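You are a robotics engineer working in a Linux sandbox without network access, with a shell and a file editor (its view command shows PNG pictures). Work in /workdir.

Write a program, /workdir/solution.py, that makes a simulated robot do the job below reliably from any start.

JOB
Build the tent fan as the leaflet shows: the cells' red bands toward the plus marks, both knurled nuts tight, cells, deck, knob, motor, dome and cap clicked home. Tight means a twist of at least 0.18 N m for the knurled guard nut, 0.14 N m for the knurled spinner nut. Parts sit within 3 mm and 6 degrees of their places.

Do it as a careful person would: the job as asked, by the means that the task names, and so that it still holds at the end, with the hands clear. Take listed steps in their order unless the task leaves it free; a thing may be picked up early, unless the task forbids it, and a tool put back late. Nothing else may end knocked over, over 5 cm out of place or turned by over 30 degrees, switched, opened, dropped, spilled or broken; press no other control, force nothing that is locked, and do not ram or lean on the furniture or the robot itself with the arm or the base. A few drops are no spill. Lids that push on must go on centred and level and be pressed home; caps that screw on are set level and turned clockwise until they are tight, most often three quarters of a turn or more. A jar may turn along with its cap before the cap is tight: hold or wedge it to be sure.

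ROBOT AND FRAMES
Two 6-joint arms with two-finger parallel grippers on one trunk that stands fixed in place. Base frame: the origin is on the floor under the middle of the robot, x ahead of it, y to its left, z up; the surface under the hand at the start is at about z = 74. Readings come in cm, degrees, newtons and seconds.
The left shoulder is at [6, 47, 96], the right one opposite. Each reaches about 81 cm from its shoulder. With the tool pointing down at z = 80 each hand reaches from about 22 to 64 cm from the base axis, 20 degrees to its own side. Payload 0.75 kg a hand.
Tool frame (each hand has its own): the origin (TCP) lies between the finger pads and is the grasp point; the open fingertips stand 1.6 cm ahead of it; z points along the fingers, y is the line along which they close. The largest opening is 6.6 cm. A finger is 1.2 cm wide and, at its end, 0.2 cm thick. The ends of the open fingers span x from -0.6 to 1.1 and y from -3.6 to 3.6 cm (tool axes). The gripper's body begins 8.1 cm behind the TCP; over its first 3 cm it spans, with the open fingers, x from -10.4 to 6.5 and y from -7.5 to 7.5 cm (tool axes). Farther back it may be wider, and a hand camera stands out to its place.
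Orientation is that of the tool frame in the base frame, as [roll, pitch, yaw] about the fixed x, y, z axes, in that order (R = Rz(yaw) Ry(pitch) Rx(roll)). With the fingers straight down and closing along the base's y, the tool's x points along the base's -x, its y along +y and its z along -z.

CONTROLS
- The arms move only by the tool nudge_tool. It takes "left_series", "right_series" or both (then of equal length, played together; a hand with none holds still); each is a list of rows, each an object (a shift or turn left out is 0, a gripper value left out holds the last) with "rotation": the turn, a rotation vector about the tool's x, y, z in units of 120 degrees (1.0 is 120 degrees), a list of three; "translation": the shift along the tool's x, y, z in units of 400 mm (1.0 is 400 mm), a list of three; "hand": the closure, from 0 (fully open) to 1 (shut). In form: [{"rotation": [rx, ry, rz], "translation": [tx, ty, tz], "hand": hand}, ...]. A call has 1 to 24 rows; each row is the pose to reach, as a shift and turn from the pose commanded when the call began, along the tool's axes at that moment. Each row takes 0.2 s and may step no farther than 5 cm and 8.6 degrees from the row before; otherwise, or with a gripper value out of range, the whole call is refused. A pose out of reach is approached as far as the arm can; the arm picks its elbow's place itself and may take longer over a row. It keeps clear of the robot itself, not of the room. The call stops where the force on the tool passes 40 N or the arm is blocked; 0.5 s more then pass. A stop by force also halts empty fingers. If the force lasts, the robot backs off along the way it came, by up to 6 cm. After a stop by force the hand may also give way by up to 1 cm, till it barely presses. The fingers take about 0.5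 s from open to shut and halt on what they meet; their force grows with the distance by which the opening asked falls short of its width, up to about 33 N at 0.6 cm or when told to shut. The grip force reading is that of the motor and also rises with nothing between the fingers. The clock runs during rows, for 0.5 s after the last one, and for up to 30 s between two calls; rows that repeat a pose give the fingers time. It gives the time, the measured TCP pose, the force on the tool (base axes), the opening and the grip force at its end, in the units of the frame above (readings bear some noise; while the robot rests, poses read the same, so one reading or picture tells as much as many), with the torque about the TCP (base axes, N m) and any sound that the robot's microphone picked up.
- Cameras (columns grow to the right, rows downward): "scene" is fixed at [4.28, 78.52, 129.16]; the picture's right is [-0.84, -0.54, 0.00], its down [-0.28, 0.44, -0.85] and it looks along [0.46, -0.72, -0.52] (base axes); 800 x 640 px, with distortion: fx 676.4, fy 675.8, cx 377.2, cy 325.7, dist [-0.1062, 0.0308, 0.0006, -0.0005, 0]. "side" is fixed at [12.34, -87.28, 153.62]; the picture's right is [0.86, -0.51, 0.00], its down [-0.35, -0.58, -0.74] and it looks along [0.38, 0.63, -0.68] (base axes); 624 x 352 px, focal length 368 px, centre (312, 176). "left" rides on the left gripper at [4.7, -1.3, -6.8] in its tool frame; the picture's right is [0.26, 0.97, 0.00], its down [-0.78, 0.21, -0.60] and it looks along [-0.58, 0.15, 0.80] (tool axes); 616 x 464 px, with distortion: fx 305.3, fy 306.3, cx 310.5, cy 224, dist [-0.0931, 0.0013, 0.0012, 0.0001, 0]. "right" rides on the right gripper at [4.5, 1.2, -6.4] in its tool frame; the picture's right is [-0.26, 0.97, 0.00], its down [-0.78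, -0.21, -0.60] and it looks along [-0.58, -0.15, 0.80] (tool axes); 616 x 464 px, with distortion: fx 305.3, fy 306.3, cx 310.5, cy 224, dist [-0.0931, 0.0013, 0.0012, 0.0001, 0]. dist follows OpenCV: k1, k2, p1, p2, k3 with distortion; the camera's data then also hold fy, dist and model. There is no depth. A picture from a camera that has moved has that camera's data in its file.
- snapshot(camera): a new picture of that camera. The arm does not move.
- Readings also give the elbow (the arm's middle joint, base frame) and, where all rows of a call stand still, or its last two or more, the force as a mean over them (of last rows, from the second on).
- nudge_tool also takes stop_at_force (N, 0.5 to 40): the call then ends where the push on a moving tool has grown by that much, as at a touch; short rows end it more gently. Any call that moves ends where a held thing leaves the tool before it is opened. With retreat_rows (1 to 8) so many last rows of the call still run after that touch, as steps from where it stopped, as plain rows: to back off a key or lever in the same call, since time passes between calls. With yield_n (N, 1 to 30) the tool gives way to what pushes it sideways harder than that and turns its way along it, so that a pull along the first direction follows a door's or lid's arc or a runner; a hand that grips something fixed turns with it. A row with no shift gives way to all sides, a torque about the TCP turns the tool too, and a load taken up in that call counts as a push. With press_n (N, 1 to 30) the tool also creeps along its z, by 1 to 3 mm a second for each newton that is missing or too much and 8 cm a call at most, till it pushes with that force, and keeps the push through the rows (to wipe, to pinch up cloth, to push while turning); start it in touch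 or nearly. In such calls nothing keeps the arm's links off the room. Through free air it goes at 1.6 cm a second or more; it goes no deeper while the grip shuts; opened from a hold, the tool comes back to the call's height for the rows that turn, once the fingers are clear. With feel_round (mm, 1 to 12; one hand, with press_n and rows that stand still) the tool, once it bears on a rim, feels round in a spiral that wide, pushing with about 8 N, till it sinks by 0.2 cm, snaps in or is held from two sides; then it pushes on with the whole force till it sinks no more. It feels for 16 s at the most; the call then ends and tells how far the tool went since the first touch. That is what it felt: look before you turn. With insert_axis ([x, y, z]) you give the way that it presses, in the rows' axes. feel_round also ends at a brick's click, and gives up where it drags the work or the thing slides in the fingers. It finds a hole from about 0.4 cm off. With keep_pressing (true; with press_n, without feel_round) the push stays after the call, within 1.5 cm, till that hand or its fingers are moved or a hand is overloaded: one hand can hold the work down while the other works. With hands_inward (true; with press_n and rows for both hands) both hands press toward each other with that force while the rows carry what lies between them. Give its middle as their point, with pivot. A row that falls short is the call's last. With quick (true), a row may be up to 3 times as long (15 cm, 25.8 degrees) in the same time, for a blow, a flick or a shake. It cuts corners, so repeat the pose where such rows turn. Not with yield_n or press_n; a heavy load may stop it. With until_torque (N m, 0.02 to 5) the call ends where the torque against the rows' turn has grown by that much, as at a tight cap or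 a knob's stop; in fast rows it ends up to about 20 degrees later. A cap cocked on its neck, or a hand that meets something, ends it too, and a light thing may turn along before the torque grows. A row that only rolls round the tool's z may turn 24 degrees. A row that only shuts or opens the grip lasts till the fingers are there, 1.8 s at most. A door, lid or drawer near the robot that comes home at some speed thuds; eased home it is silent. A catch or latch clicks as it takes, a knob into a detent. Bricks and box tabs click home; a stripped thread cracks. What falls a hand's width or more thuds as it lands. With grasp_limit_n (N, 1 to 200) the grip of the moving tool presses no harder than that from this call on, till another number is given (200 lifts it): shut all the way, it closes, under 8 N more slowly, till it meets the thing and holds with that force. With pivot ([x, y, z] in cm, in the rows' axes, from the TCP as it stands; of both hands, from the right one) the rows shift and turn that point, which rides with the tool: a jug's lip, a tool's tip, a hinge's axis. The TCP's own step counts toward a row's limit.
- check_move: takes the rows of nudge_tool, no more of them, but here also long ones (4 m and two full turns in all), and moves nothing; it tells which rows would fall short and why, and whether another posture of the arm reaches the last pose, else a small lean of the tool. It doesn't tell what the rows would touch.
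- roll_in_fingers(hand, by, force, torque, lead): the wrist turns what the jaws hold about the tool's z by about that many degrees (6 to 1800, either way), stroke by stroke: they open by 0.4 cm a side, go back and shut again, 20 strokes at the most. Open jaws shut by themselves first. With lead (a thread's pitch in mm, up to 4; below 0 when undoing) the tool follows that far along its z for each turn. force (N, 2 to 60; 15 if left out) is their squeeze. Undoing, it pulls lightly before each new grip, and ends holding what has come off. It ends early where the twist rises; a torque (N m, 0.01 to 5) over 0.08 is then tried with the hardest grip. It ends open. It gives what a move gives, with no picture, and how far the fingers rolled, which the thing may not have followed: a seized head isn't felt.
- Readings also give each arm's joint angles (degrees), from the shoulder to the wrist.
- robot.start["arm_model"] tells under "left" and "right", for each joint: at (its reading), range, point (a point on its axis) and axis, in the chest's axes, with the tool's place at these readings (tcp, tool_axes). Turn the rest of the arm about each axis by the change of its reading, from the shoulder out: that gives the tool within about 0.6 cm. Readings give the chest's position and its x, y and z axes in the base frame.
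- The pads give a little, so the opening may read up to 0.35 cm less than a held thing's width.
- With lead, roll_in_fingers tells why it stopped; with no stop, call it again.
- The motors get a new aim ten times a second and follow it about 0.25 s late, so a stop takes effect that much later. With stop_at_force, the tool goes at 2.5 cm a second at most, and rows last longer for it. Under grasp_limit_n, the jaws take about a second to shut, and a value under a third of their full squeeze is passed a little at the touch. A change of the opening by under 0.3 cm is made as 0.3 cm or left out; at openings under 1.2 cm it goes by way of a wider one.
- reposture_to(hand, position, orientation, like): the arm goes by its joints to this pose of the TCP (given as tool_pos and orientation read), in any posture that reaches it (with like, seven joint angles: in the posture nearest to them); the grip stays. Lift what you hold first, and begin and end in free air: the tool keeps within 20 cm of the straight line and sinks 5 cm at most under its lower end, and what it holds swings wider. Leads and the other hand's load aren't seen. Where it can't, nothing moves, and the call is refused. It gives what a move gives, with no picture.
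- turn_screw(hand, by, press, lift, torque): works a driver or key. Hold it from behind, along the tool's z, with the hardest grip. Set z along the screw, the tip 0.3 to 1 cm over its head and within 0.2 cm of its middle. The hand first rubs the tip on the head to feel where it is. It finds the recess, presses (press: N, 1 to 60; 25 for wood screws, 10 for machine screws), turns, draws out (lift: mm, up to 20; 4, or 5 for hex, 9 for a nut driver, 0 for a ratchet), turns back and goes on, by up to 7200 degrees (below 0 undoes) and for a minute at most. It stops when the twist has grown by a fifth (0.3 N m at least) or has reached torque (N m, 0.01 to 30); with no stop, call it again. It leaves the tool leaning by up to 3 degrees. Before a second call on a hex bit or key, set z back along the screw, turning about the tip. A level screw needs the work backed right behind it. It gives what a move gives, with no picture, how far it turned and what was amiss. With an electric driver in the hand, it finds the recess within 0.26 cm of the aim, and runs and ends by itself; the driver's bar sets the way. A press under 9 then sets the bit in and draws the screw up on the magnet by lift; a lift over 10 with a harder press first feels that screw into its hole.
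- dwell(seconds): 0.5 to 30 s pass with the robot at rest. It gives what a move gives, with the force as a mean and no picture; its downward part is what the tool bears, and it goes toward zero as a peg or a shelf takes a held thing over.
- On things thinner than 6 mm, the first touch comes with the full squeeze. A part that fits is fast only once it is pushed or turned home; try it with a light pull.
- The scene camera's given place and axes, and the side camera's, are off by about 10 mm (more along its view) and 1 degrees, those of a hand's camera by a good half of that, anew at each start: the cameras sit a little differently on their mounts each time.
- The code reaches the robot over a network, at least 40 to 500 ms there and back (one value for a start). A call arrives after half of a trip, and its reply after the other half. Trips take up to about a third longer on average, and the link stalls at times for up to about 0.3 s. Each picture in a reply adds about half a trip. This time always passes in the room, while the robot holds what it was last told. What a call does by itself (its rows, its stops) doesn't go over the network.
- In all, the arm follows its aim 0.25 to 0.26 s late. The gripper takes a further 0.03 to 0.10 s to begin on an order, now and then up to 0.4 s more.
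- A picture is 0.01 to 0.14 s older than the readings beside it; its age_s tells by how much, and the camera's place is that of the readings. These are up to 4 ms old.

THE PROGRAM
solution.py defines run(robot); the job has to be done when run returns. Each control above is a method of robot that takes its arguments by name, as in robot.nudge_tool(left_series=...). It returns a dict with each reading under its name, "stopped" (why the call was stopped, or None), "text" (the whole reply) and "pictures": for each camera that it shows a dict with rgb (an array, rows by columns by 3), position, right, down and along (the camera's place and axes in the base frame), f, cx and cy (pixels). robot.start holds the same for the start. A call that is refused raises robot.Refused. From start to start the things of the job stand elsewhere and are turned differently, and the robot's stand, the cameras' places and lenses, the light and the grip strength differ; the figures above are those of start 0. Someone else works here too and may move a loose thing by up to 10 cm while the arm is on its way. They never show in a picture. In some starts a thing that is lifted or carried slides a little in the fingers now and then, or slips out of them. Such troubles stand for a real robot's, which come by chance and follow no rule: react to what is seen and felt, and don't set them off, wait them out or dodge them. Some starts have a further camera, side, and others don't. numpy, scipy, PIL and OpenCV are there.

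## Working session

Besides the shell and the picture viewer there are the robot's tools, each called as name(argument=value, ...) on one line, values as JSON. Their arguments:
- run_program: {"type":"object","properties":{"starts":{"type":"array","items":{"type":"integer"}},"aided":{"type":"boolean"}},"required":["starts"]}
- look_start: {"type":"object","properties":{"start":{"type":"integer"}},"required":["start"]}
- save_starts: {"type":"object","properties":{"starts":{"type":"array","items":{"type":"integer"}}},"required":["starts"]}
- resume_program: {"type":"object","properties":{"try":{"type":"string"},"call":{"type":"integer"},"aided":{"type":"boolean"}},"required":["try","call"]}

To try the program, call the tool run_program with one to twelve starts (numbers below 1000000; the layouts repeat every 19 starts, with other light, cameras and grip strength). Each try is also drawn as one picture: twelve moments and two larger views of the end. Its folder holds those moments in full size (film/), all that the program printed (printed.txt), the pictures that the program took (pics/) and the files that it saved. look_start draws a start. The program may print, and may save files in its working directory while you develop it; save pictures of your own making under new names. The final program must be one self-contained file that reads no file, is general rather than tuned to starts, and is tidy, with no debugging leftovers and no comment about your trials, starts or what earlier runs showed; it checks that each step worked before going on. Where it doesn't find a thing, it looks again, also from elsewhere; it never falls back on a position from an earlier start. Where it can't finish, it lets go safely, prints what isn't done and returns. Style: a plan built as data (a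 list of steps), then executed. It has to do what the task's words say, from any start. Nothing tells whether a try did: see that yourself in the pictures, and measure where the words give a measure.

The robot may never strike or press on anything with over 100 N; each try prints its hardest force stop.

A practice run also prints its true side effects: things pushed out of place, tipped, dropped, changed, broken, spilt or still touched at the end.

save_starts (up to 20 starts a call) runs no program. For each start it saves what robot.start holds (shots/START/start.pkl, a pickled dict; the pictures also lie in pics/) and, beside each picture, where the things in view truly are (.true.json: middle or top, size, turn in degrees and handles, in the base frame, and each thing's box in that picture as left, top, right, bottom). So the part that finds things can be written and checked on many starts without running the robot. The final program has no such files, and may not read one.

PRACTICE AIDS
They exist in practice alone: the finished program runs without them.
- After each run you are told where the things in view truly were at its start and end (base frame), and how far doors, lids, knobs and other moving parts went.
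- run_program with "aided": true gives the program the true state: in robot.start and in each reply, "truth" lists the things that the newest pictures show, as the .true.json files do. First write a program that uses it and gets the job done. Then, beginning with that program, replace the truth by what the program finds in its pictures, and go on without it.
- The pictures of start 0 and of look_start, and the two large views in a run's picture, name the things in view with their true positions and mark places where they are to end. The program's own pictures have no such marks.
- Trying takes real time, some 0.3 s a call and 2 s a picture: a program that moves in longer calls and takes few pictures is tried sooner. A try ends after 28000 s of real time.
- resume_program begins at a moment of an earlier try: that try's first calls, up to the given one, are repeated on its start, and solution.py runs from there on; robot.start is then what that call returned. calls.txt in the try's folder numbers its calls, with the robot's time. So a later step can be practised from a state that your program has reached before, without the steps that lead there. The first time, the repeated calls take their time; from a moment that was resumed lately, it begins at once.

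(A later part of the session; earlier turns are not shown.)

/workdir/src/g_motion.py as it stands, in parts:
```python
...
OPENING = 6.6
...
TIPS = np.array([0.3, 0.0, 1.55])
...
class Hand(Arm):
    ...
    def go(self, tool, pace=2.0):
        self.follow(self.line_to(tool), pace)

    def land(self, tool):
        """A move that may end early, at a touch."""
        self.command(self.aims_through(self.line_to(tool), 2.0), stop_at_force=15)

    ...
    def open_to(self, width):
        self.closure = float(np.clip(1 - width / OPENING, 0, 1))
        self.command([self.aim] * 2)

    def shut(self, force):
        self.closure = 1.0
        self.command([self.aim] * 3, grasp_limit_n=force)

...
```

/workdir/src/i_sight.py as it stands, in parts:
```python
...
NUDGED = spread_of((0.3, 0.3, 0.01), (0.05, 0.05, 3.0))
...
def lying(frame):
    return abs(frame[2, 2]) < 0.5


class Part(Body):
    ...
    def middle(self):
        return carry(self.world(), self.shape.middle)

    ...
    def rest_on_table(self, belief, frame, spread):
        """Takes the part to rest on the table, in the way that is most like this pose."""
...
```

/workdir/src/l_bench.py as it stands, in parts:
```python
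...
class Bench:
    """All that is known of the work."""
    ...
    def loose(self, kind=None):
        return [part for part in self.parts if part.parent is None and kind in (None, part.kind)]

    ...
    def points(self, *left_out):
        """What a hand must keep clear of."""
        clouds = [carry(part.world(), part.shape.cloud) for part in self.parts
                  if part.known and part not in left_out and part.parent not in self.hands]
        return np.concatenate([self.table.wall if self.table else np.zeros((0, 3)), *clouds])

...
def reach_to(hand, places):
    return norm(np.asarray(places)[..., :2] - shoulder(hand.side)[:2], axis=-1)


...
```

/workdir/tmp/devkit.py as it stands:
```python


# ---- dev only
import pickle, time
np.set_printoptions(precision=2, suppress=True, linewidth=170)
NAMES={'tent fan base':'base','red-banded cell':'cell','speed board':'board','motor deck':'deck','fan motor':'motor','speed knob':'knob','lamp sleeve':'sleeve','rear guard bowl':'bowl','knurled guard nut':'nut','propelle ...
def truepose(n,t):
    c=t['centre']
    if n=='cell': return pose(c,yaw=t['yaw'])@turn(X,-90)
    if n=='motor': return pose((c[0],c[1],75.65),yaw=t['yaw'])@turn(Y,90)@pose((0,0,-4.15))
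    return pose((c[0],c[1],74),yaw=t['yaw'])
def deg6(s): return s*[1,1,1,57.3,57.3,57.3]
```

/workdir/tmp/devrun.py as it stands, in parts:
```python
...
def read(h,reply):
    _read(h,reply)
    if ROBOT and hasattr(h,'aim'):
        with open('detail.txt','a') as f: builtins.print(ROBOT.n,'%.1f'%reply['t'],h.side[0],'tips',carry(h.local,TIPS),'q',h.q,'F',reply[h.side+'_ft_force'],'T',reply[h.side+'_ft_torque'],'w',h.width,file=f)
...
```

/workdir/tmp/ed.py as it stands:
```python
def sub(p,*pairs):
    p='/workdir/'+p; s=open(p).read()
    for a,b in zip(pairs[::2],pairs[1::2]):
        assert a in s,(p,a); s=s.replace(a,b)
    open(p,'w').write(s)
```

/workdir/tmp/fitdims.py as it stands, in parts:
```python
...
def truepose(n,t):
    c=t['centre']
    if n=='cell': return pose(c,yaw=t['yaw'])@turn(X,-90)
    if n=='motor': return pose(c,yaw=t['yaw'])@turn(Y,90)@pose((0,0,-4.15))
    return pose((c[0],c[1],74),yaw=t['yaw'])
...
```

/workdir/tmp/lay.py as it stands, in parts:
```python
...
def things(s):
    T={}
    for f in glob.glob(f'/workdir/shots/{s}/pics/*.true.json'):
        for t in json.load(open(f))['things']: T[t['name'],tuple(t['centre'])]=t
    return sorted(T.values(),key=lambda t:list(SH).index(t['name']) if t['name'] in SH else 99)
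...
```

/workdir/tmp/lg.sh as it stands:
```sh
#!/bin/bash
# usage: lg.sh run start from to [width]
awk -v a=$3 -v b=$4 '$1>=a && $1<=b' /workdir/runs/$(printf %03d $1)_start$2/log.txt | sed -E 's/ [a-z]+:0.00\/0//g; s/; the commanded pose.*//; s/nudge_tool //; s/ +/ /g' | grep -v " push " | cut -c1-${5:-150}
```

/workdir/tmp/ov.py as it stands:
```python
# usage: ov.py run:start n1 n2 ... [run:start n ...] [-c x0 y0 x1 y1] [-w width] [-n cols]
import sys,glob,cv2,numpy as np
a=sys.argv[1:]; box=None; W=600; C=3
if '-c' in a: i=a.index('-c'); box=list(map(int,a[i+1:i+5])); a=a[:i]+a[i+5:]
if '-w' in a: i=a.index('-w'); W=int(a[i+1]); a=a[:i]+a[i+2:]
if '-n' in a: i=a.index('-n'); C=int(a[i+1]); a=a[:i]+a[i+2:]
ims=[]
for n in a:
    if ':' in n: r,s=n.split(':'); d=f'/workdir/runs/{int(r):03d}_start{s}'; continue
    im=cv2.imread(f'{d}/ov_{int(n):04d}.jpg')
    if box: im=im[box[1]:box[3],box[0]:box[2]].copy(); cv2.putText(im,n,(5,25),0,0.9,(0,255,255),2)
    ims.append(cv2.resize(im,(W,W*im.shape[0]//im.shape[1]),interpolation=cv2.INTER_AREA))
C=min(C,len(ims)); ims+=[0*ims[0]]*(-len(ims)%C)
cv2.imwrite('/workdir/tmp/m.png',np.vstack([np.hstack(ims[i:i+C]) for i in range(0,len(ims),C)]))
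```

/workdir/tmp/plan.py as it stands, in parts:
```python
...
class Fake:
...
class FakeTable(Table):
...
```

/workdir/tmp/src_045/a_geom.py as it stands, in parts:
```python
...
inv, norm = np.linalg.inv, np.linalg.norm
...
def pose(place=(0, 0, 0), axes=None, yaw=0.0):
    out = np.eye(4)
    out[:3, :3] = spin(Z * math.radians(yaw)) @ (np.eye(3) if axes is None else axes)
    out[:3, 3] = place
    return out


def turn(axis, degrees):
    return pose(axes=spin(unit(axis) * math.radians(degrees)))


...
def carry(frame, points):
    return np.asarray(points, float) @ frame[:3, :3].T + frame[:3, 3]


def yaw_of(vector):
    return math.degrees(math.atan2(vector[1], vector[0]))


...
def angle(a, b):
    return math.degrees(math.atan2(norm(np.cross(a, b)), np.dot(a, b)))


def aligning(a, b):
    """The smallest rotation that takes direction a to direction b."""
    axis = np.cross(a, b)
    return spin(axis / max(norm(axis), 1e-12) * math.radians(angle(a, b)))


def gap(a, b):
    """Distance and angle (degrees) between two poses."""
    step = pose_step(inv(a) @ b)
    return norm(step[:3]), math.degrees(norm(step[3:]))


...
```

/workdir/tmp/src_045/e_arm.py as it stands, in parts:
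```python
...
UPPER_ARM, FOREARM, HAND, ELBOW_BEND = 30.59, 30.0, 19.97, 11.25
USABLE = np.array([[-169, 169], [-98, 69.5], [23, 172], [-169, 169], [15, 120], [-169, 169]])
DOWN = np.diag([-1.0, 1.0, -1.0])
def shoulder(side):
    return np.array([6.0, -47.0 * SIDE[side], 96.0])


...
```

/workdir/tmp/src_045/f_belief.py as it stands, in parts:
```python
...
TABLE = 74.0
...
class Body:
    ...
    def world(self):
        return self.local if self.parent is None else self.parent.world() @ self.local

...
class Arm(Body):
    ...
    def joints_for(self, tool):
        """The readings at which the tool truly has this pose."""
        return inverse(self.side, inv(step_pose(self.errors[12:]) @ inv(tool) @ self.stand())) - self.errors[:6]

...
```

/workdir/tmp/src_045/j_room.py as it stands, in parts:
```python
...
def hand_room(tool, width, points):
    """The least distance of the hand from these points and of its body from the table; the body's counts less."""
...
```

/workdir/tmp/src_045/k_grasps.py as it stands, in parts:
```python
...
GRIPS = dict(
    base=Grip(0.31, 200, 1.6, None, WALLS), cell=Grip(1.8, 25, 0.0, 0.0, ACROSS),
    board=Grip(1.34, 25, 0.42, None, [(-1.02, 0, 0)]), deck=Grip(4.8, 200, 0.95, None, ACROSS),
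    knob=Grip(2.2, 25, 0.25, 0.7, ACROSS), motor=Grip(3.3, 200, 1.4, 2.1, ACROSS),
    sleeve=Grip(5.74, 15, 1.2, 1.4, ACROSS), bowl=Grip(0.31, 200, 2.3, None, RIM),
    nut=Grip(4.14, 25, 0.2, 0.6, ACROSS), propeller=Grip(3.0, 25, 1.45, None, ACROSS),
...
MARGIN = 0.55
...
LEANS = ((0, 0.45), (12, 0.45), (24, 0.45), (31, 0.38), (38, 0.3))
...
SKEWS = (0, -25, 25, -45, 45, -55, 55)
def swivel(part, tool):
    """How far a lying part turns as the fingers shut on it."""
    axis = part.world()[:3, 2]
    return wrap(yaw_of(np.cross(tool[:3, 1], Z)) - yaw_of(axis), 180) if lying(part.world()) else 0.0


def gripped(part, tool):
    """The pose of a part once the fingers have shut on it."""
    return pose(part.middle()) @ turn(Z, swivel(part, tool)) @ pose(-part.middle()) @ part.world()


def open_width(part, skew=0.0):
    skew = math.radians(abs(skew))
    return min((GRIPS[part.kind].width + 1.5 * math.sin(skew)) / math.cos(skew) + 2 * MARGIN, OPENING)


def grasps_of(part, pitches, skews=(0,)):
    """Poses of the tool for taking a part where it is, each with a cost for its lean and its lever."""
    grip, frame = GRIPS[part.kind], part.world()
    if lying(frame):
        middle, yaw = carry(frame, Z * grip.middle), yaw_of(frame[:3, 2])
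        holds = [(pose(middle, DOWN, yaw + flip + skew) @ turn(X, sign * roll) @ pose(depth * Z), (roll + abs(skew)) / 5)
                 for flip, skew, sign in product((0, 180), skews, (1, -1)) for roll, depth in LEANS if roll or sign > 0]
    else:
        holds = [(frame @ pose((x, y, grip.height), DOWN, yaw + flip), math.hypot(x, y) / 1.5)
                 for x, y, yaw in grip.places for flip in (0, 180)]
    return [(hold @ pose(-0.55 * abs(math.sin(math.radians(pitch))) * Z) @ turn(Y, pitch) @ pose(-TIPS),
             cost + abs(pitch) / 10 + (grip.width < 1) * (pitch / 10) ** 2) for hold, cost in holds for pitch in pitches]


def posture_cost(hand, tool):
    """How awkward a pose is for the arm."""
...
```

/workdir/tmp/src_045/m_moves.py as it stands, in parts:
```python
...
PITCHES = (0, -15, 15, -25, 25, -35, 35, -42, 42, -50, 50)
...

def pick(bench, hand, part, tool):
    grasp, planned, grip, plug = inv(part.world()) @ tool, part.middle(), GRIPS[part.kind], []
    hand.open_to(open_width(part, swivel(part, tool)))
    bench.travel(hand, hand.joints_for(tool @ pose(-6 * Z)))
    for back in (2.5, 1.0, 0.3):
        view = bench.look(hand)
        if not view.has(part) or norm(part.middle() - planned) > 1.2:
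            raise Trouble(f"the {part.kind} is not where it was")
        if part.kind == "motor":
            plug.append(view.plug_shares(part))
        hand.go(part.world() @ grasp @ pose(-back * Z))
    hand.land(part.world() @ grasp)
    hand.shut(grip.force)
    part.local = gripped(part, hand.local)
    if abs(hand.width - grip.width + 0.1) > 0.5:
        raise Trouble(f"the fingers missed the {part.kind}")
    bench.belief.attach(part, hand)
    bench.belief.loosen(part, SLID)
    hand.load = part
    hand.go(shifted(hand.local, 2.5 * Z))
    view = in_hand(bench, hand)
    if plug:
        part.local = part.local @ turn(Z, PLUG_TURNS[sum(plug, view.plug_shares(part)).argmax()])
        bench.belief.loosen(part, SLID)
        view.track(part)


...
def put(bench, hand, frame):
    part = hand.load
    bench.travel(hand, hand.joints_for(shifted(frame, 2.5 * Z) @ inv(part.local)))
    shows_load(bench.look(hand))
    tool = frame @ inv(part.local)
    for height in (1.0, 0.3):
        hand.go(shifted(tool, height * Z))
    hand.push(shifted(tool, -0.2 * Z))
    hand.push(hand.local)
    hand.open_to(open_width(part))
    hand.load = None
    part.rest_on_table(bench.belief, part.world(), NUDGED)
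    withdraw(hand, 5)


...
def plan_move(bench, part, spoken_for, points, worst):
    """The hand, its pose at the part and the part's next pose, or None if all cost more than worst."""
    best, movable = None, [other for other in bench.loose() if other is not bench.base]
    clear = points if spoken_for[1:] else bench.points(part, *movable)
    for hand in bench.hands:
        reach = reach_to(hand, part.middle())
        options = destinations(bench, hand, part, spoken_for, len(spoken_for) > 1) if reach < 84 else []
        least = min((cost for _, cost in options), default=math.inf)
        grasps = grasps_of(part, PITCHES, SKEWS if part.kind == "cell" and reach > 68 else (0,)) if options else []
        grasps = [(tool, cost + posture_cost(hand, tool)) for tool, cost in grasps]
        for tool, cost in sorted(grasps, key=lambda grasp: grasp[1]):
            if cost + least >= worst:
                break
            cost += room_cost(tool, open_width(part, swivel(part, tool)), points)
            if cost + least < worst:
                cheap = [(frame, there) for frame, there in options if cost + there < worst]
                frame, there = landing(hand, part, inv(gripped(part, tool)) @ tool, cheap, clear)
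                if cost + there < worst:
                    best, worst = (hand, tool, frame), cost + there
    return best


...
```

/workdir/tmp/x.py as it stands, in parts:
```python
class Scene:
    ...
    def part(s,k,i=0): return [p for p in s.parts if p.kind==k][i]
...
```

```bash
cd /workdir && ./py tmp/ov.py 45:39 84 88 92 103 -w 600 -n 2; grep -h "pick cell.*tilt [34]" runs/*/log.txt; cat tmp/plan.py | head -40
```

```text
 154 pick cell right at [35.41 11.78 75.  ] tilt 38 q [ 72.  61.  56. -41.  43. -26.]
 220 pick cell right at [35.36 11.55 74.86] tilt 38 q [ 72.  62.  55. -41.  44. -26.]
 109 pick cell right at [35.48 12.64 74.89] tilt 31 q [  58.   61.   52.   26.   45. -139.]
 212 pick cell left at [63.62 10.59 74.9 ] tilt 34 q [ 30.  62.  52.  13.  31. -69.]
 193 pick cell left at [56.1   2.44 74.91] tilt 35 q [ 39.  59.  58.  15.  30. -20.]
  84 pick cell right at [63.42 -3.86 74.91] tilt 43 q [ 35.  66.  48.  18.  24. -47.]
 150 pick cell left at [65.95 13.45 74.91] tilt 35 q [ 29.  62.  52.   6.  29. -10.]
# offline planner test: teleports parts instead of moving
from dev import *
from lay import things
import traceback
use(globals()); exec(open('tmp/devkit.py').read())
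class Fake:
    def __init__(s,n): s.start=pickle.load(open(f'shots/{n}/start.pkl','rb'))
class FakeTable(Table):
    def __init__(s,T):
        x0=min(t['centre'][0]-min(t['size'][:2])/2 for t in T if t['name'] in NAMES)-2
        L=[t for t in T if t['name'] not in NAMES]
        top=np.zeros((180,110),np.uint8); top[90-68:90+68,int(x0):78]=1
        ly=L[0]['centre'][1] if L else 0; lx=(L[0]['centre'][0]-6) if L else 70
        feet=np.array([(lx,y,74) for y in np.arange(ly-20,ly+20)]); top[90+int(ly)-22:90+int(ly)+22,int(lx)-1:]=0
        s.wall=np.concatenate([feet+(0.55*h,0,h) for h in range(24)]); s.inset=cv2.distanceTransform(top,cv2.DIST_L2,5)
LOG=[]
def locate(bench,part): pass
def pick(bench,hand,part,tool):
    sk=swivel(part,tool); part.local=inv(tool)@gripped(part,tool); hand.load=part; hand.local=tool; part.parent=hand; LOG.append(f"{part.kind}{hand.side[0].upper()}{reach_to(hand,part.middle()):.0f}/{angle(tool[:3,2],-Z):.0f}"+(f" skew{sk:.0f}" if abs(sk)>1 else "")+(f" q2={hand.joints_for(tool)[1]:.0f}" if hand.joints_for(tool)[1]>62 else ""))
def put(bench,hand,frame):
    p=hand.load; t=frame@inv(p.local); hand.load=None; p.rest_on_table(bench.belief,frame,NUDGED); LOG[-1]+=f">({frame[0,3]:.0f},{frame[1,3]:.0f})/{angle(t[:3,2],-Z):.0f}"+('^' if p.kind=='motor' and not lying(frame) else '')
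def fit_part(bench,seat):
    fetch(bench,min(bench.loose(seat.kind),key=lambda part:norm(part.middle()-bench.site)),seat)
    f=Fitting(bench,seat); p=f.part; LOG[-1]+='*'
    r=min(hand_room(f.tool(h),GRIPS[p.kind].width+seat.room,bench.points()) for h in (0,1,3))
    if r<0.0 and p.kind not in('cell','board'): LOG[-1]+=f'room{r:.1f}'
    p.local,p.parent,p.seat=f.frame,bench.base,seat; bench.builder.load=None
def one(s):
    LOG.clear(); t0=time.time(); B=Bench(Fake(s)); T=things(s); B.table=FakeTable(T)
    for t in T:
        if t['name'] in NAMES:
            k=NAMES[t['name']]; p=next(p for p in B.parts if p.kind==k and not p.known); p.rest_on_table(B.belief,truepose(k,t),NUDGED)
    try:
        choose_site(B); place_base(B)
        for st in PLAN:
            if st.name.startswith('fit'): fit_part(B,*st.arguments)
    except Exception as e: LOG.append('FAIL '+(str(e) if isinstance(e,Trouble) else traceback.format_exc()))
    print(s,'%.0fs'%(time.time()-t0),B.builder.side,B.site[:2],sum('>' in l for l in LOG),'moves:',' '.join(l for l in LOG if '*' not in l or 'room' in l),flush=True)
if __name__=='__main__':
    from multiprocessing import Pool
```

View /workdir/tmp/m.png

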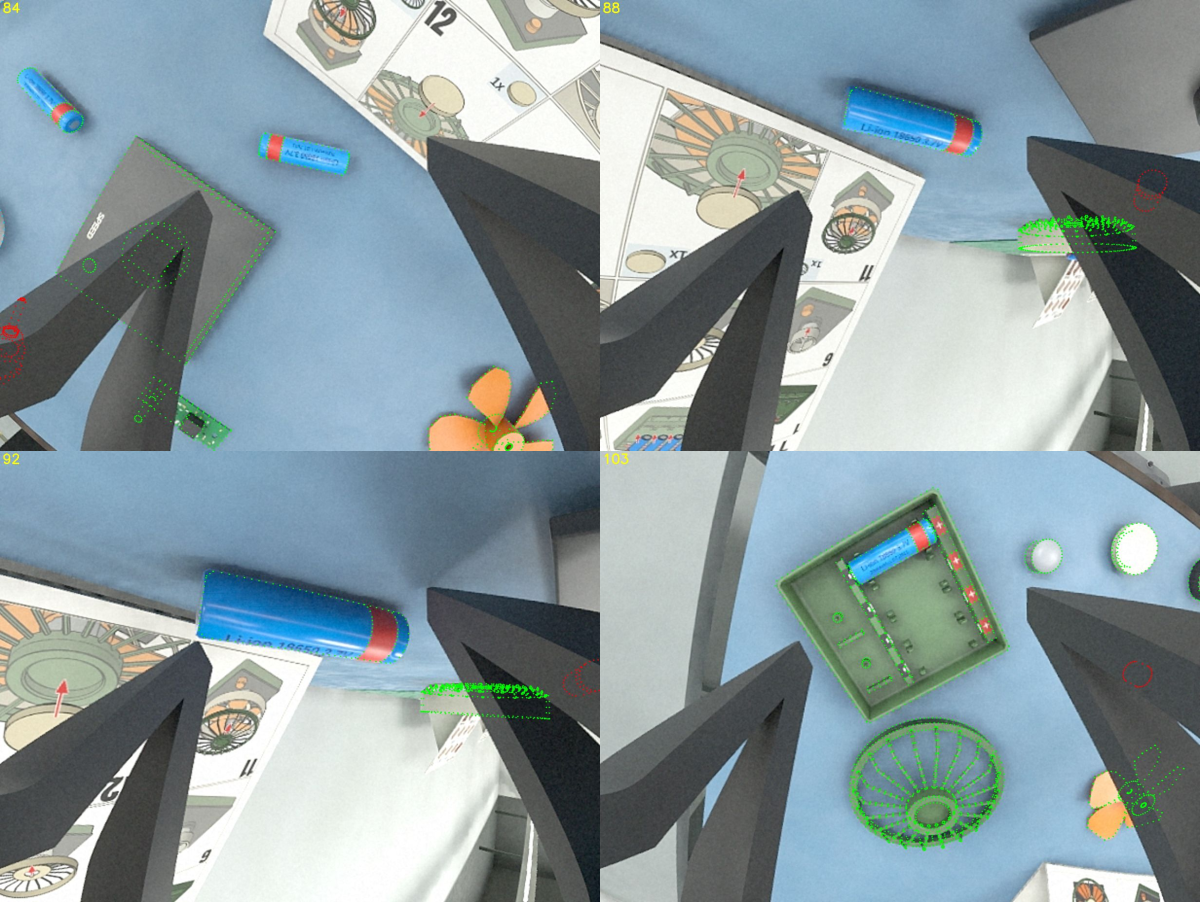

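```bash
cd /workdir && cat > tmp/l2.py <<'E'
from plan import *
import plan
s=int(sys.argv[1]); B=Bench(Fake(s)); T=things(s); B.table=FakeTable(T)
for t in T:
    if t['name'] in NAMES:
        k=NAMES[t['name']]; p=next(p for p in B.parts if p.kind==k and not p.known); p.rest_on_table(B.belief,truepose(k,t),NUDGED)
p=max(B.loose('cell'),key=lambda p:min(reach_to(h,p.middle()) for h in B.hands)); h=min(B.hands,key=lambda h:reach_to(h,p.middle()))
print(p.middle(),reach_to(h,p.middle()),'radial',yaw_of(p.middle()-shoulder(h.side)),'axis',yaw_of(p.world()[:3,2]))
plan.LEANS=((31,.38),(38,.3),(43,.25),(47,.2),(51,.15))
for tool,c in grasps_of(p,PITCHES):
    q=h.joints_for(tool); W=open_width(p)
    tips = carry(tool, [TIPS + (x, y * (W / 2 + 0.2), 0) for x in (-0.5, 0.5) for y in (-1, 1)])
    if q[1]<71 and angle(tool[:3,2],-Z)<53: print('tilt %.0f ytilt %.0f'%(angle(tool[:3,2],-Z),90-angle(tool[:3,1],Z)),'q',q.round(),'c %.1f'%c,'room %.1f'%hand_room(tool,W,B.points(p)),'tips %.2f'%(tips[:,2].min()-TABLE), 'post %.1f'%posture_cost(h,tool))
print([j['range'] for j in B.hands[0].robot.start['arm_model']['right']['joints']] if 'joints' in B.hands[0].robot.start['arm_model']['right'] else B.hands[0].robot.start['arm_model']['right'])
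E
./py tmp/l2.py 1
```

```text
[63.6 -3.9 74.9] 71.94004448149863 radial 36.80618259897692 axis 116.00000000000001
tilt 40 ytilt -38 q [ 34.  69.  40.  19.  33. -99.] c 9.1 room -0.2 tips -0.34 post inf
tilt 43 ytilt -43 q [ 40.  68.  44. -21.  27. -61.] c 8.6 room -0.7 tips -0.41 post inf
tilt 45 ytilt -43 q [  34.   66.   49.   25.   23. -107.] c 10.1 room -0.7 tips -0.40 post 30.8
tilt 48 ytilt -43 q [  31.   68.   46.   48.   30. -130.] c 11.1 room -1.4 tips -0.39 post inf
tilt 47 ytilt -47 q [ 40.  66.  50. -31.  20. -51.] c 9.4 room -1.2 tips -0.44 post 30.5
tilt 49 ytilt -47 q [  34.   65.   54.   34.   16. -117.] c 10.9 room -1.1 tips -0.43 post inf
tilt 52 ytilt -47 q [  31.   67.   51.   59.   25. -143.] c 11.9 room -1.6 tips -0.43 post 32.5
tilt 51 ytilt -51 q [ 40.  65.  55. -48.  15. -34.] c 10.2 room -1.9 tips -0.48 post inf
tilt 53 ytilt -51 q [  35.   64.   58.   54.   10. -138.] c 11.7 room -1.6 tips -0.47 post inf
tilt 40 ytilt 38 q [33. 69. 40. 19. 33. 80.] c 9.1 room -0.6 tips -0.34 post inf
tilt 43 ytilt 43 q [ 39.  67.  45. -20.  27. 118.] c 8.6 room -0.7 tips -0.41 post 31.8
tilt 45 ytilt 43 q [34. 66. 48. 25. 23. 72.] c 10.1 room -1.0 tips -0.40 post 30.6
tilt 48 ytilt 43 q [30. 69. 45. 47. 31. 50.] c 11.1 room -2.3 tips -0.39 post inf
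tilt 47 ytilt 47 q [ 39.  66.  51. -30.  20. 128.] c 9.4 room -1.2 tips -0.44 post 31.1
tilt 49 ytilt 47 q [34. 65. 53. 35. 16. 61.] c 10.9 room -1.3 tips -0.43 post inf
tilt 52 ytilt 47 q [30. 67. 50. 58. 26. 37.] c 11.9 room -2.8 tips -0.43 post 31.7
tilt 51 ytilt 51 q [ 40.  65.  55. -48.  14. 146.] c 10.2 room -1.9 tips -0.48 post inf
tilt 53 ytilt 51 q [ 45.  70.  44. -59.  35. 157.] c 11.7 room -1.6 tips -0.47 post inf
tilt 53 ytilt 51 q [34. 64. 58. 55. 11. 41.] c 11.7 room -1.6 tips -0.47 post inf
{'at': [15.64, -6.49, 0.0, 110.4, -0.11, 77.05, 15.48], 'range': [[-175.0, 175.0], [-104.0, 70.0], [0.0, 0.0], [2.0, 178.0], [-175.0, 175.0], [-105.0, 126.0], [-175.0, 175.0]], 'point': [[6.0, -47.0, -4.8], [6.0, -47.0, 0.0], [6.0, -47.0, 0.0], [8.43, -46.32, 30.48], [27.13, -41.09, 25.67], [36.48, -38.47, 23.27], [36.31, -38.54, 12.8]], 'axis': [[0.0, 0.0, 1.0], [-0.2695, 0.963, 0.0], [0.0, 0.0, 0.0], [-0.2695, 0.963, 0.0], [0.9348, 0.2616, -0.2404], [-0.27, 0.9629, -0.0018], [-0.0156, -0.0063, -0.9999]], 'slides': [False, False, False, False, False, False, False], 'tcp': [36.17, -38.6, 3.3], 'tool_axes': [[-0.9999, -0.0023, 0.0149], [-0.0024, 1.0, -0.0062], [-0.0148, -0.0063, -0.9999]]}
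```

```bash
cd /workdir && cat > tmp/e5.py <<'E'
from ed import sub
s=open('/workdir/src/k_grasps.py').read()
a=s.index('LEANS = '); b=s.index('    else:\n        holds = [(frame @ pose((x, y')
s=s[:a]+'''LEANS = ((0, 0.45), (12, 0.45), (24, 0.45), (31, 0.38), (38, 0.3), (43, 0.25), (47, 0.2))


def open_width(part):
    return min(GRIPS[part.kind].width + 2 * MARGIN, OPENING)


def grasps_of(part, pitches):
    """Poses of the tool for taking a part where it is, each with a cost for its lean and its lever."""
    grip, frame = GRIPS[part.kind], part.world()
    if lying(frame):
        middle, yaw = carry(frame, Z * grip.middle), yaw_of(frame[:3, 2])
        holds = [(pose(middle, DOWN, yaw + flip) @ turn(X, sign * roll) @ pose(depth * Z), roll / 5)
                 for flip, sign in product((0, 180), (1, -1)) for roll, depth in LEANS if roll or sign > 0]
'''+s[b:]
open('/workdir/src/k_grasps.py','w').write(s)
sub('src/m_moves.py',
'''def pick(bench, hand, part, tool):
    grasp, planned, grip, plug = inv(part.world()) @ tool, part.middle(), GRIPS[part.kind], []
    hand.open_to(open_width(part, swivel(part, tool)))
''','''def pick(bench, hand, part, tool):
    planned, grip, plug = part.world(), GRIPS[part.kind], []

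    def grasp():
        """Follows what is seen of the part; where that is taken by something round, its spin does not count."""
        seen = part.world()
        unspun = pose(seen[:3, 3], aligning(planned[:3, 2], seen[:3, 2]) @ planned[:3, :3])
        return (seen if part.period == 360 else unspun) @ inv(planned) @ tool
    hand.open_to(open_width(part))
''',
'''norm(part.middle() - planned) > 1.2:''','''gap(grasp(), tool)[0] > 1.2:''',
'''        hand.go(part.world() @ grasp @ pose(-back * Z))
    hand.land(part.world() @ grasp)
    hand.shut(grip.force)
    part.local = gripped(part, hand.local)
''','''        hand.go(grasp() @ pose(-back * Z))
    hand.land(grasp())
    hand.shut(grip.force)
''',
'''        grasps = grasps_of(part, PITCHES, SKEWS if part.kind == "cell" and reach > 68 else (0,)) if options else []
        grasps = [(tool, cost + posture_cost(hand, tool)) for tool, cost in grasps]
''','''        grasps = [(tool, cost + posture_cost(hand, tool)) for tool, cost in grasps_of(part, PITCHES) if options]
''',
'''open_width(part, swivel(part, tool))''','''open_width(part)''',
'''inv(gripped(part, tool)) @ tool''','''inv(part.world()) @ tool''')
sub('tmp/plan.py','sk=swivel(part,tool); part.local=inv(tool)@gripped(part,tool);','sk=0; part.local=inv(tool)@part.world();')
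E
(cd tmp && ../py e5.py); ./py build.py dev 5 runs/045_start39/state_0080_4.bin; tail -3 tmp/plan.py
```

```text
if __name__=='__main__':
    from multiprocessing import Pool
    Pool(2).map(one,[int(a) for a in sys.argv[1:]] or range(19),1)
```

resume_program(try="045_start39", call=80, aided=true)

```text
start 39: the program ran to its end; ended at 225 s after 64 calls; force stops 0; side effects: none; picture: runs/048_start39/film.png
truly, at the start (base frame, cm): tent fan base middle [53.0, -16.1, 75.5], turned 84.0 degrees; speed board middle [40.2, -9.1, 75.6], turned 90.0 degrees; lamp sleeve middle [41.5, 15.6, 75.4], turned 112.0 degrees; rear guard bowl middle [63.9, 32.6, 75.9], turned 29.0 degrees; propeller middle [55.1, -32.7, 75.2], turned -173.0 degrees; red-banded cell middle [33.6, 20.0, 74.9], turned -21.0 degrees; red-banded cell middle [37.9, -23.0, 74.9], turned 139.0 degrees; red-banded cell middle [63.6, -3.9, 74.9], turned 26.0 degrees; red-banded cell middle [54.8, 15.2, 74.9], turned 175.0 degrees; motor deck middle [50.8, 0.3, 74.9], turned -177.0 degrees; speed knob middle [42.2, -42.1, 74.7], turned 145.0 degrees; fan motor middle [36.4, 6.8, 75.6], turned 6.0 degrees; knurled guard nut middle [31.0, -39.1, 74.6], turned -141.0 degrees; knurled spinner nut middle [36.3, -56.5, 74.8], turned -81.0 degrees; domed guard middle [60.4, -57.2, 76.1], turned -56.0 degrees; hub cap middle [32.6, -49.1, 74.7], turned 170.0 degrees
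truly, at the end (base frame, cm): tent fan base middle [44.7, -66.1, 75.5], turned 48.0 degrees; speed board middle [40.2, -9.1, 75.6], turned 90.0 degrees; lamp sleeve middle [41.5, 15.6, 75.4], turned 112.0 degrees; rear guard bowl middle [63.9, 32.6, 75.9], turned 29.0 degrees; propeller middle [55.1, -32.7, 75.2], turned -173.0 degrees; red-banded cell middle [33.6, 20.0, 74.9], turned -21.0 degrees; red-banded cell middle [40.5, -68.0, 75.5], turned 48.0 degrees; red-banded cell middle [46.0, -61.7, 75.5], turned 48.0 degrees; red-banded cell middle [54.8, 15.2, 74.9], turned 175.0 degrees; motor deck middle [50.8, 0.3, 74.9], turned -177.0 degrees; speed knob middle [42.2, -42.1, 74.7], turned 145.0 degrees; fan motor middle [36.4, 6.8, 75.6], turned 6.0 degrees; knurled guard nut middle [31.0, -39.1, 74.6], turned -141.0 degrees; knurled spinner nut middle [36.3, -56.5, 74.8], turned -81.0 degrees; domed guard middle [60.4, -57.2, 76.1], turned -56.0 degrees; hub cap middle [32.6, -49.1, 74.7], turned 170.0 degrees
The fan is built.
```

```bash
cd /workdir && tmp/lg.sh 48 39 80 150 130 | head -30; awk '$1>=84 && $1<=97' runs/048_start39/detail.txt | sed -E 's/ +/ /g' | cut -c1-190
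```

```text
 80 ===== 4 fit cell 4 80 s
 80 locate cell
 84 see r fin:0.90/296 cell:0.87/71 cell:0.88/76 
 84 pick cell right at [63.4 -3.86 74.9 ] tilt 43 q [ 41. 66. 47. -24. 25. 119.]
 87 see r fin:0.79/390 
 89 see r fin:0.77/391 
 91 see r fin:0.79/392 
 93 land short 0.51 F 9.2
 94 shut 25 w 1.77
 96 see r fin:0.73/360 cell*:0.78/198 
 96 put cell at [ 48. -18. 74.9] w 1.77
 99 see r fin:0.85/321 cell*:0.82/193 deck:0.40/44 
 105 locate cell
 108 see r fin:0.84/293 cell:0.91/56 
 108 pick cell right at [ 47.88 -17.97 74.91] tilt 0 q [36. 46. 76. -2. 56. -2.]
 111 see r fin:0.89/345 
 113 see r fin:0.89/344 deck:0.33/12 
 115 see r fin:0.89/345 
 117 land short -0.05 F 1.9
 118 shut 25 w 1.73
 120 see r fin:0.82/321 cell*:0.83/203 deck:0.46/28 
 123 see r fin:0.83/305 cell*:0.76/200 base:0.89/136 cell:0.72/133 
 123 hover None off [0.1 0.57 3.83] tilt 0.5 F -3.9 w 1.73 open 0
 125 see r fin:0.83/304 cell*:0.77/200 base:0.89/287 cell:0.69/145 
 127 see r fin:0.82/307 cell*:0.73/202 base:0.89/242 cell:0.70/132 
 129 line_up True off [ 0.01 -0.06 1.68] tilt 0.4 F 1.2 w 1.73 open 0
 136 ## heard: snap
 137 descend 1.98 z 76.53 F 11.5
 137 sink True off [ 0.04 -0.06 0.08] tilt 0.5 F 11.5 w 1.73 open 0
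 138 press None off [ 0.03 -0.06 0.07] tilt 0.5 F 13.2 w 1.73 open 0
85 144.7 r tips [61.26 -5.46 88.8 ] q [ 37.97 50.15 47.68 -2.54 46.41 162.83] F [3.0, 2.8, 2.1] T [-0.05, 0.01, -0.03] w 2.9
86 148.1 r tips [59.67 -5.88 79.04] q [ 41.61 51.52 68.5 -32.56 19.47 128.08] F [0.3, 1.6, 0.9] T [-0.13, 0.04, -0.05] w 2.9
88 149.8 r tips [61.84 -4.63 76.43] q [ 41.19 59.81 56.97 -28.35 22.44 123.97] F [-7.3, -6.4, 2.8] T [0.08, -0.11, 0.06] w 2.9
90 151.0 r tips [62.99 -4.13 75.31] q [ 40.85 64.09 50.53 -26.32 24.15 120.97] F [-8.3, -7.1, 2.0] T [0.06, -0.1, 0.06] w 2.9
92 152.3 r tips [63.52 -3.75 75.23] q [ 40.82 65.75 47.62 -26.07 24.69 120.43] F [-10.9, -10.0, 5.9] T [0.03, -0.02, 0.07] w 2.9
93 153.2 r tips [63.64 -3.66 75.23] q [ 40.9 66.27 46.55 -26.22 25.38 120.67] F [-11.3, -9.3, 9.2] T [0.1, 0.11, 0.07] w 2.9
94 155.1 r tips [63.59 -3.73 74.9 ] q [ 40.9 66.55 46.55 -26.4 25.33 120.67] F [-4.7, -5.2, 4.7] T [-0.13, 0.1, -0.03] w 1.77
95 156.4 r tips [63.49 -3.81 77.18] q [ 40.84 63.54 47.9 -24.52 27.08 118.63] F [10.1, 8.5, -5.9] T [0.06, -0.09, 0.08] w 1.77
97 161.7 r tips [ 54.5 -12.23 77.92] q [38.15 47.85 68.14 -8.59 45.09 45.78] F [7.4, 7.3, -4.1] T [0.04, -0.12, 0.08] w 1.77
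```

```bash
cd /workdir && sed -i 's/\[-98, 69.5\]/[-98, 70]/' src/e_arm.py && grep "=====" runs/045_start34/log.txt | tr '\n' ';' | cut -c1-700; echo; for d in runs/045_start*; do echo -n "$d "; awk '/===== 7/,/===== 8/' $d/log.txt | grep -E "line_up|sink|press |TROUBLE" | sed -E 's/ +/ /g; s/ open [0-9]//; s/ w [0-9.]+//' | tr '\n' ';'; echo; done
```

```text
   0 ===== 0 find the parts 0 s;  18 ===== 1 choose where to build 111 s;  18 ===== 2 bring the base there 111 s;  79 ===== 3 fit cell 1 216 s; 116 ===== 4 fit cell 4 267 s; 153 ===== 5 fit cell 2 312 s; 190 ===== 6 fit cell 3 359 s; 255 ===== 7 fit the speed board 448 s; 320 ===== 8 fit the deck 525 s; 366 ===== 9 fit the knob 577 s; 429 ===== 10 fit the motor 650 s; 591 ===== 11 fit the sleeve 880 s; 627 ===== 12 fit the guard bowl 929 s; 665 ===== 13 fit the guard nut 981 s; 728 ===== 14 tighten the guard nut 1070 s; 835 ===== 15 fit the propeller 1488 s; 984 ===== 16 fit the spinner nut 1753 s;1045 ===== 17 tighten the spinner nut 1839 s;

runs/045_start19  234 TROUBLE fit the speed board the board is not where it was; 290 line_up True off [0.04 0.03 0.99] tilt 0.2 F 2.6; 296 sink True off [-0.05 -0.08 -0.06] tilt 0.4 F 12.2; 297 press None off [-0.05 -0.09 -0.08] tilt 0.5 F 13.8;
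runs/045_start23  285 line_up False off [0.02 0.14 1.07] tilt 0.4 F 1.3; 295 line_up False off [-0.03 -0.12 1.1 ] tilt 0.4 F 2.2; 305 line_up False off [-0.16 -0.02 1.14] tilt 0.3 F 2.2; 315 line_up True off [ 0.11 -0.05 0.93] tilt 0.4 F 3.3; 320 sink False off [ 0.02 -0.14 0.57] tilt 0.8 F 12.9; 330 line_up True off [ 0.08 -0.02 0.88] tilt 0.4 F 2.0; 335 sink True off [ 0.02 -0.25 -0.03] tilt 0.4 F 9.0; 336 press None off [ 0.02 -0.27 -0.05] tilt 0.5 F 15.2;
runs/045_start24  301 line_up False off [-0.03 -0.21 0.96] tilt 0.2 F 2.8; 311 line_up False off [-0.16 -0.03 1.01] tilt 0.5 F 2.3; 321 line_up True off [ 0.05 -0.11 0.95] tilt 0.5 F 2.6; 326 sink True off [0. 0.03 0.01] tilt 0.4 F 9.4; 327 press None off [-0.02 0.08 -0.01] tilt 0.3 F 9.5;
runs/045_start26  308 line_up True off [0.02 0.09 0.81] tilt 0.3 F 2.0; 313 sink True off [ 0. -0.11 0.02] tilt 0.2 F 7.1; 314 press None off [ 0.01 -0.14 -0.02] tilt 0.4 F 10.7;
runs/045_start27  294 line_up True off [ 0.03 -0.09 1.02] tilt 0.0 F 2.9; 300 sink True off [-0.07 0.04 -0.03] tilt 0.2 F 13.2; 301 press None off [-0.08 0.06 -0.03] tilt 0.3 F 14.1;
runs/045_start29  366 TROUBLE fit the speed board the board is not where it was; 429 line_up False off [-0.04 -0.25 0.82] tilt 0.3 F 2.5; 439 line_up True off [-0.01 0.01 1.02] tilt 0.5 F 1.8; 445 sink True off [0.01 0.08 0.02] tilt 0.6 F 14.5; 446 press None off [0.02 0.08 0.02] tilt 0.7 F 12.9;
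runs/045_start30  298 line_up False off [ 0.08 -0.22 1.15] tilt 0.8 F 2.3; 308 line_up False off [-0.02 -0.18 1.12] tilt 0.4 F 1.4; 318 line_up False off [0.02 0.12 0.91] tilt 0.2 F 2.5; 328 line_up True off [0.04 0.06 1.12] tilt 0.1 F 1.4; 334 sink True off [ 0.17 -0.05 0.05] tilt 0.2 F 10.7; 335 press None off [ 0.19 -0.04 0.02] tilt 0.3 F 14.6;
runs/045_start32  317 line_up False off [-0.09 -0.15 0.94] tilt 0.7 F 1.9; 327 line_up False off [-0.11 -0.15 0.99] tilt 0.5 F 1.3; 337 line_up True off [ 0.07 -0.06 1.06] tilt 0.1 F 3.1; 343 sink True off [-0. 0.09 -0.02] tilt 0.2 F 17.0; 344 press None off [ 0.01 0.1 -0.03] tilt 0.2 F 20.8;
runs/045_start34  309 line_up True off [ 0.03 -0.03 0.96] tilt 1.5 F 1.4; 315 sink True off [ 0.07 0.06 -0.07] tilt 1.8 F 20.7; 316 press None off [ 0.07 0.07 -0.07] tilt 1.8 F 19.1;
runs/045_start35  250 line_up True off [0.1 0.02 1. ] tilt 0.1 F 2.5; 256 sink True off [-0.05 0. 0.02] tilt 0.5 F 12.7; 257 press None off [-0.09 0. 0. ] tilt 0.6 F 15.3;
runs/045_start39 
runs/045_start40  313 line_up True off [-0.04 -0.04 1.01] tilt 0.3 F 1.8; 319 sink True off [ 0. -0.13 0.02] tilt 0.4 F 10.7; 320 press None off [ 0. -0.13 0.02] tilt 0.4 F 11.0;
```

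```bash
cd /workdir && tmp/lg.sh 45 34 296 600 130 | grep -v -E "shut|land|descend" | sed -E 's/fin:[0-9.]+\/[0-9]+ //' | grep -v -E "see . *$"; ./py tmp/ov.py 45:34 320 -w 1100 -n 1
```

```text
 298 see l boar*:0.81/245 
 303 see l boar*:0.69/233 base:0.88/245 cell:0.76/45 cell:0.75/128 cell:0.81/84 cell:0.73/155 
 303 hover None off [ 0.29 -0.29 3.92] tilt 2.3 F -3.4 w 1.29 open 0
 305 see l boar*:0.70/232 base:0.86/217 cell:0.73/29 cell:0.75/139 cell:0.76/84 cell:0.76/168 
 307 see l boar*:0.77/235 base:0.84/200 cell:0.79/29 cell:0.78/142 cell:0.75/79 cell:0.78/174 
 309 line_up True off [ 0.03 -0.03 0.96] tilt 1.5 F 1.4 w 1.29 open 0
 315 sink True off [ 0.07 0.06 -0.07] tilt 1.8 F 20.7 w 1.31 open 0
 316 press None off [ 0.07 0.07 -0.07] tilt 1.8 F 19.1 w 1.31 open 0
 320 see l base:0.89/258 boar:0.79/217 cell:0.72/39 cell:0.71/126 cell:0.80/73 cell:0.72/152 
 320 ===== 8 fit the deck 525 s
 320 locate deck
 323 see l deck:0.93/257 base:0.80/54 cell!2.9
 323 pick deck left at [52.54 17.11 74.84] tilt 0 q [ 32. 55. 57. 2. 69. -30.]
 336 see l deck*:0.87/433 
 339 see l deck*:0.83/427 
 339 peek 
 341 see l deck*:0.77/426 base:0.78/87 cell:0.82/14 cell:0.88/11 cell:0.84/11 
 342 hover None off [ 0.06 -0.23 4.88] tilt 0.3 F -0.6 w 4.44 open 0
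 344 see l deck*:0.83/433 
 346 see l deck*:0.83/433 
 348 line_up True off [-0.02 -0.11 1.9 ] tilt 0.2 F 3.0 w 4.44 open 0
 357 sink True off [-0.05 0.04 0.09] tilt 0.3 F 13.4 w 4.44 open 0
 362 ## heard: snap
 362 press None off [-0.07 -0.01 0. ] tilt 0.4 F 22.1 w 4.44 open 0
 366 see l deck:0.89/348 
 366 settle deck [ 0.1 -0.01 -0.01] tilt 0.5
 366 ===== 9 fit the knob 577 s
 366 locate knob
 370 see r knob:0.92/17 
 370 pick knob right at [ 31.01 -29.85 74.73] tilt 0 q [ 37. 20. 131. -4. 26. -3.]
 382 see r knob*:0.79/59 
 382 put knob at [34. 2. 74.] w 2.07
 385 see r knob*:0.81/61 
 391 locate knob
 396 see l knob:0.93/18 
 396 pick knob left at [34.37 2.28 74.7 ] tilt 0 q [57. 51. 68. 1. 62. 1.]
 408 see l knob*:0.81/72 
 411 see l knob*:0.83/72 deck:0.87/335 base:0.79/68 
 411 hover None off [-0.11 -0.03 4.03] tilt 0.6 F -4.2 w 2.06 open 0
 413 see l knob*:0.80/68 deck:0.84/334 base:0.71/70 
 415 see l knob*:0.81/68 deck:0.85/343 base:0.75/71 
 417 line_up True off [-0.02 -0.09 1.24] tilt 0.6 F 2.3 w 2.06 open 0
 423 sink True off [0.1 0.12 0.16] tilt 0.4 F 9.7 w 2.06 open 0
 425 ## heard: snap
 425 press None off [0.13 0.08 0.02] tilt 0.5 F 11.9 w 2.06 open 0
 429 see l deck:0.90/332 base:0.81/67 knob:0.87/51 
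 429 settle knob [0.08 0.09 0.03] tilt 1.0
 429 ===== 10 fit the motor 650 s
 429 locate motor
 432 see l base:0.75/20 moto:0.91/64 
 432 pick motor left at [36.11 11.77 78.15] tilt 0 q [48. 39. 90. 1. 52. 13.]
 435 plug_shares 15 001000011111111222244310011010
 437 plug_shares 12 111011111121122222355322111111
 439 plug_shares 15 111111111211122221244211121111
 444 see l moto*:0.73/384 
 444 plug_shares 0 001101111111223542111111100000
 447 see l moto*:0.71/389 deck:0.89/275 knob:0.91/58 
 447 hover None off [ 0.19 -0.32 3.63] tilt 0.7 F -5.8 w 3.15 open 0
 449 see l moto*:0.70/392 deck:0.88/283 knob:0.91/56 
 451 see l moto*:0.73/379 deck:0.86/286 knob:0.90/60 
 453 line_up True off [-0.05 -0.03 1.46] tilt 0.1 F 1.4 w 3.15 open 0
 459 sink False off [0.12 0.08 0.88] tilt 0.6 F 19.5 w 3.15 open 0
 463 see l moto*:0.71/397 deck:0.90/272 knob:0.92/58 
 463 hover None off [-0.05 -0.02 4.02] tilt 0.6 F -5.3 w 3.15 open 0
 465 see l moto*:0.72/391 deck:0.89/280 knob:0.92/62 
 467 see l moto*:0.72/386 deck:0.86/290 knob:0.90/63 
 469 line_up True off [-0.01 -0.09 1.38] tilt 0.2 F 2.2 w 3.15 open 0
 475 sink False off [0.04 0.02 0.88] tilt 0.4 F 16.7 w 3.15 open 0
 479 see l moto*:0.72/404 deck:0.91/268 knob:0.91/55 
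 479 hover None off [0.02 0.03 4.13] tilt 0.5 F -4.5 w 3.15 open 0
 481 see l moto*:0.72/386 deck:0.89/285 knob:0.91/61 
 483 see l moto*:0.75/386 deck:0.89/305 knob:0.91/66 
 485 line_up True off [-0.01 -0.01 1.4 ] tilt 0.2 F 1.9 w 3.15 open 0
 491 sink False off [-0.01 0.03 0.88] tilt 0.4 F 15.8 w 3.15 open 0
 495 see l moto*:0.70/394 deck:0.89/265 knob:0.92/49 
 495 hover None off [-0.1 0.23 4.13] tilt 0.0 F -3.7 w 3.15 open 0
 497 see l moto*:0.72/399 deck:0.88/284 knob:0.91/54 
 499 see l moto*:0.73/369 deck:0.85/286 knob:0.92/54 
 501 line_up True off [ 0.01 -0.09 1.33] tilt 0.2 F 1.7 w 3.15 open 0
 506 sink False off [0.01 0.05 0.87] tilt 0.6 F 16.0 w 3.15 open 0
 510 see l moto*:0.73/398 deck:0.90/266 knob:0.92/49 
 510 hover None off [-0.21 0.13 4.3 ] tilt 1.8 F -4.7 w 3.15 open 0
 512 see l moto*:0.75/390 deck:0.89/281 knob:0.91/52 
 514 see l moto*:0.74/387 deck:0.86/292 knob:0.91/53 
 516 line_up True off [ 0.02 -0. 1.48] tilt 0.3 F 2.4 w 3.15 open 0
 522 sink False off [0.03 0.05 0.92] tilt 0.4 F 15.2 w 3.15 open 0
 526 see l moto*:0.72/401 deck:0.90/269 knob:0.92/58 
 526 hover None off [ 0.02 -0.02 3.91] tilt 0.7 F -2.9 w 3.15 open 0
 528 see l moto*:0.73/388 deck:0.88/282 knob:0.90/63 
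 530 see l moto*:0.74/383 deck:0.88/302 knob:0.88/66 
 532 line_up True off [ 0. -0.03 1.3 ] tilt 0.4 F 1.2 w 3.15 open 0
 538 sink False off [-0.03 0.12 0.81] tilt 0.7 F 19.4 w 3.15 open 0
 540 TROUBLE fit the motor the motor does not go in
 540 recover 
 542 put motor at [48. 28. 74.] w 3.15
 544 see l moto*:0.70/401 
 551 locate base
 554 see l deck:0.92/272 knob:0.93/19 
 554 locate motor
 556 see l deck:0.92/23 base:0.83/15 moto:0.92/74 
 556 pick motor left at [48.08 28.06 78.15] tilt 0 q [23. 38. 91. 2. 52. 5.]
 559 plug_shares 3 101111111211113454221111100111
 561 plug_shares 0 111111011112224552222211111111
 563 plug_shares 0 121111122222224642122222111111
 568 see l moto*:0.72/401 
 568 plug_shares 0 011011111111124642111101100000
 570 see l moto*:0.68/400 deck:0.91/203 knob:0.89/32 
 570 hover None off [0.01 0.25 4.08] tilt 0.9 F -4.6 w 3.15 open 0
 572 see l moto*:0.71/399 deck:0.90/202 knob:0.91/46 
 574 see l moto*:0.67/398 deck:0.88/213 knob:0.92/42 
 576 line_up True off [-0.03 0.1 1.39] tilt 0.2 F 1.1 w 3.15 open 0
 583 sink True off [-0.07 0.04 0.02] tilt 0.1 F 14.3 w 3.15 open 0
 587 ## heard: snap
 587 press None off [-0.07 0. -0.09] tilt 0.0 F 19.5 w 3.15 open 0
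 591 see l deck:0.89/180 moto:0.74/218 knob:0.90/38 
 591 settle motor [-0.03 -0.06 -0.1 ] tilt 1.3
 591 ===== 11 fit the sleeve 880 s
 591 locate sleeve
 594 see l deck:0.89/130 moto:0.55/13 slee:0.92/84 knob:0.91/15 
 594 pick sleeve left at [41.4 35.73 75.46] tilt 0 q [ 17. 27. 115. 2. 40. 3.]
 597 see l deck:0.88/181 base:0.78/55 moto:0.52/23 knob:0.84/61 
 599 see l deck:0.90/86 base:0.70/40 knob:0.83/48 cell!2.8
```

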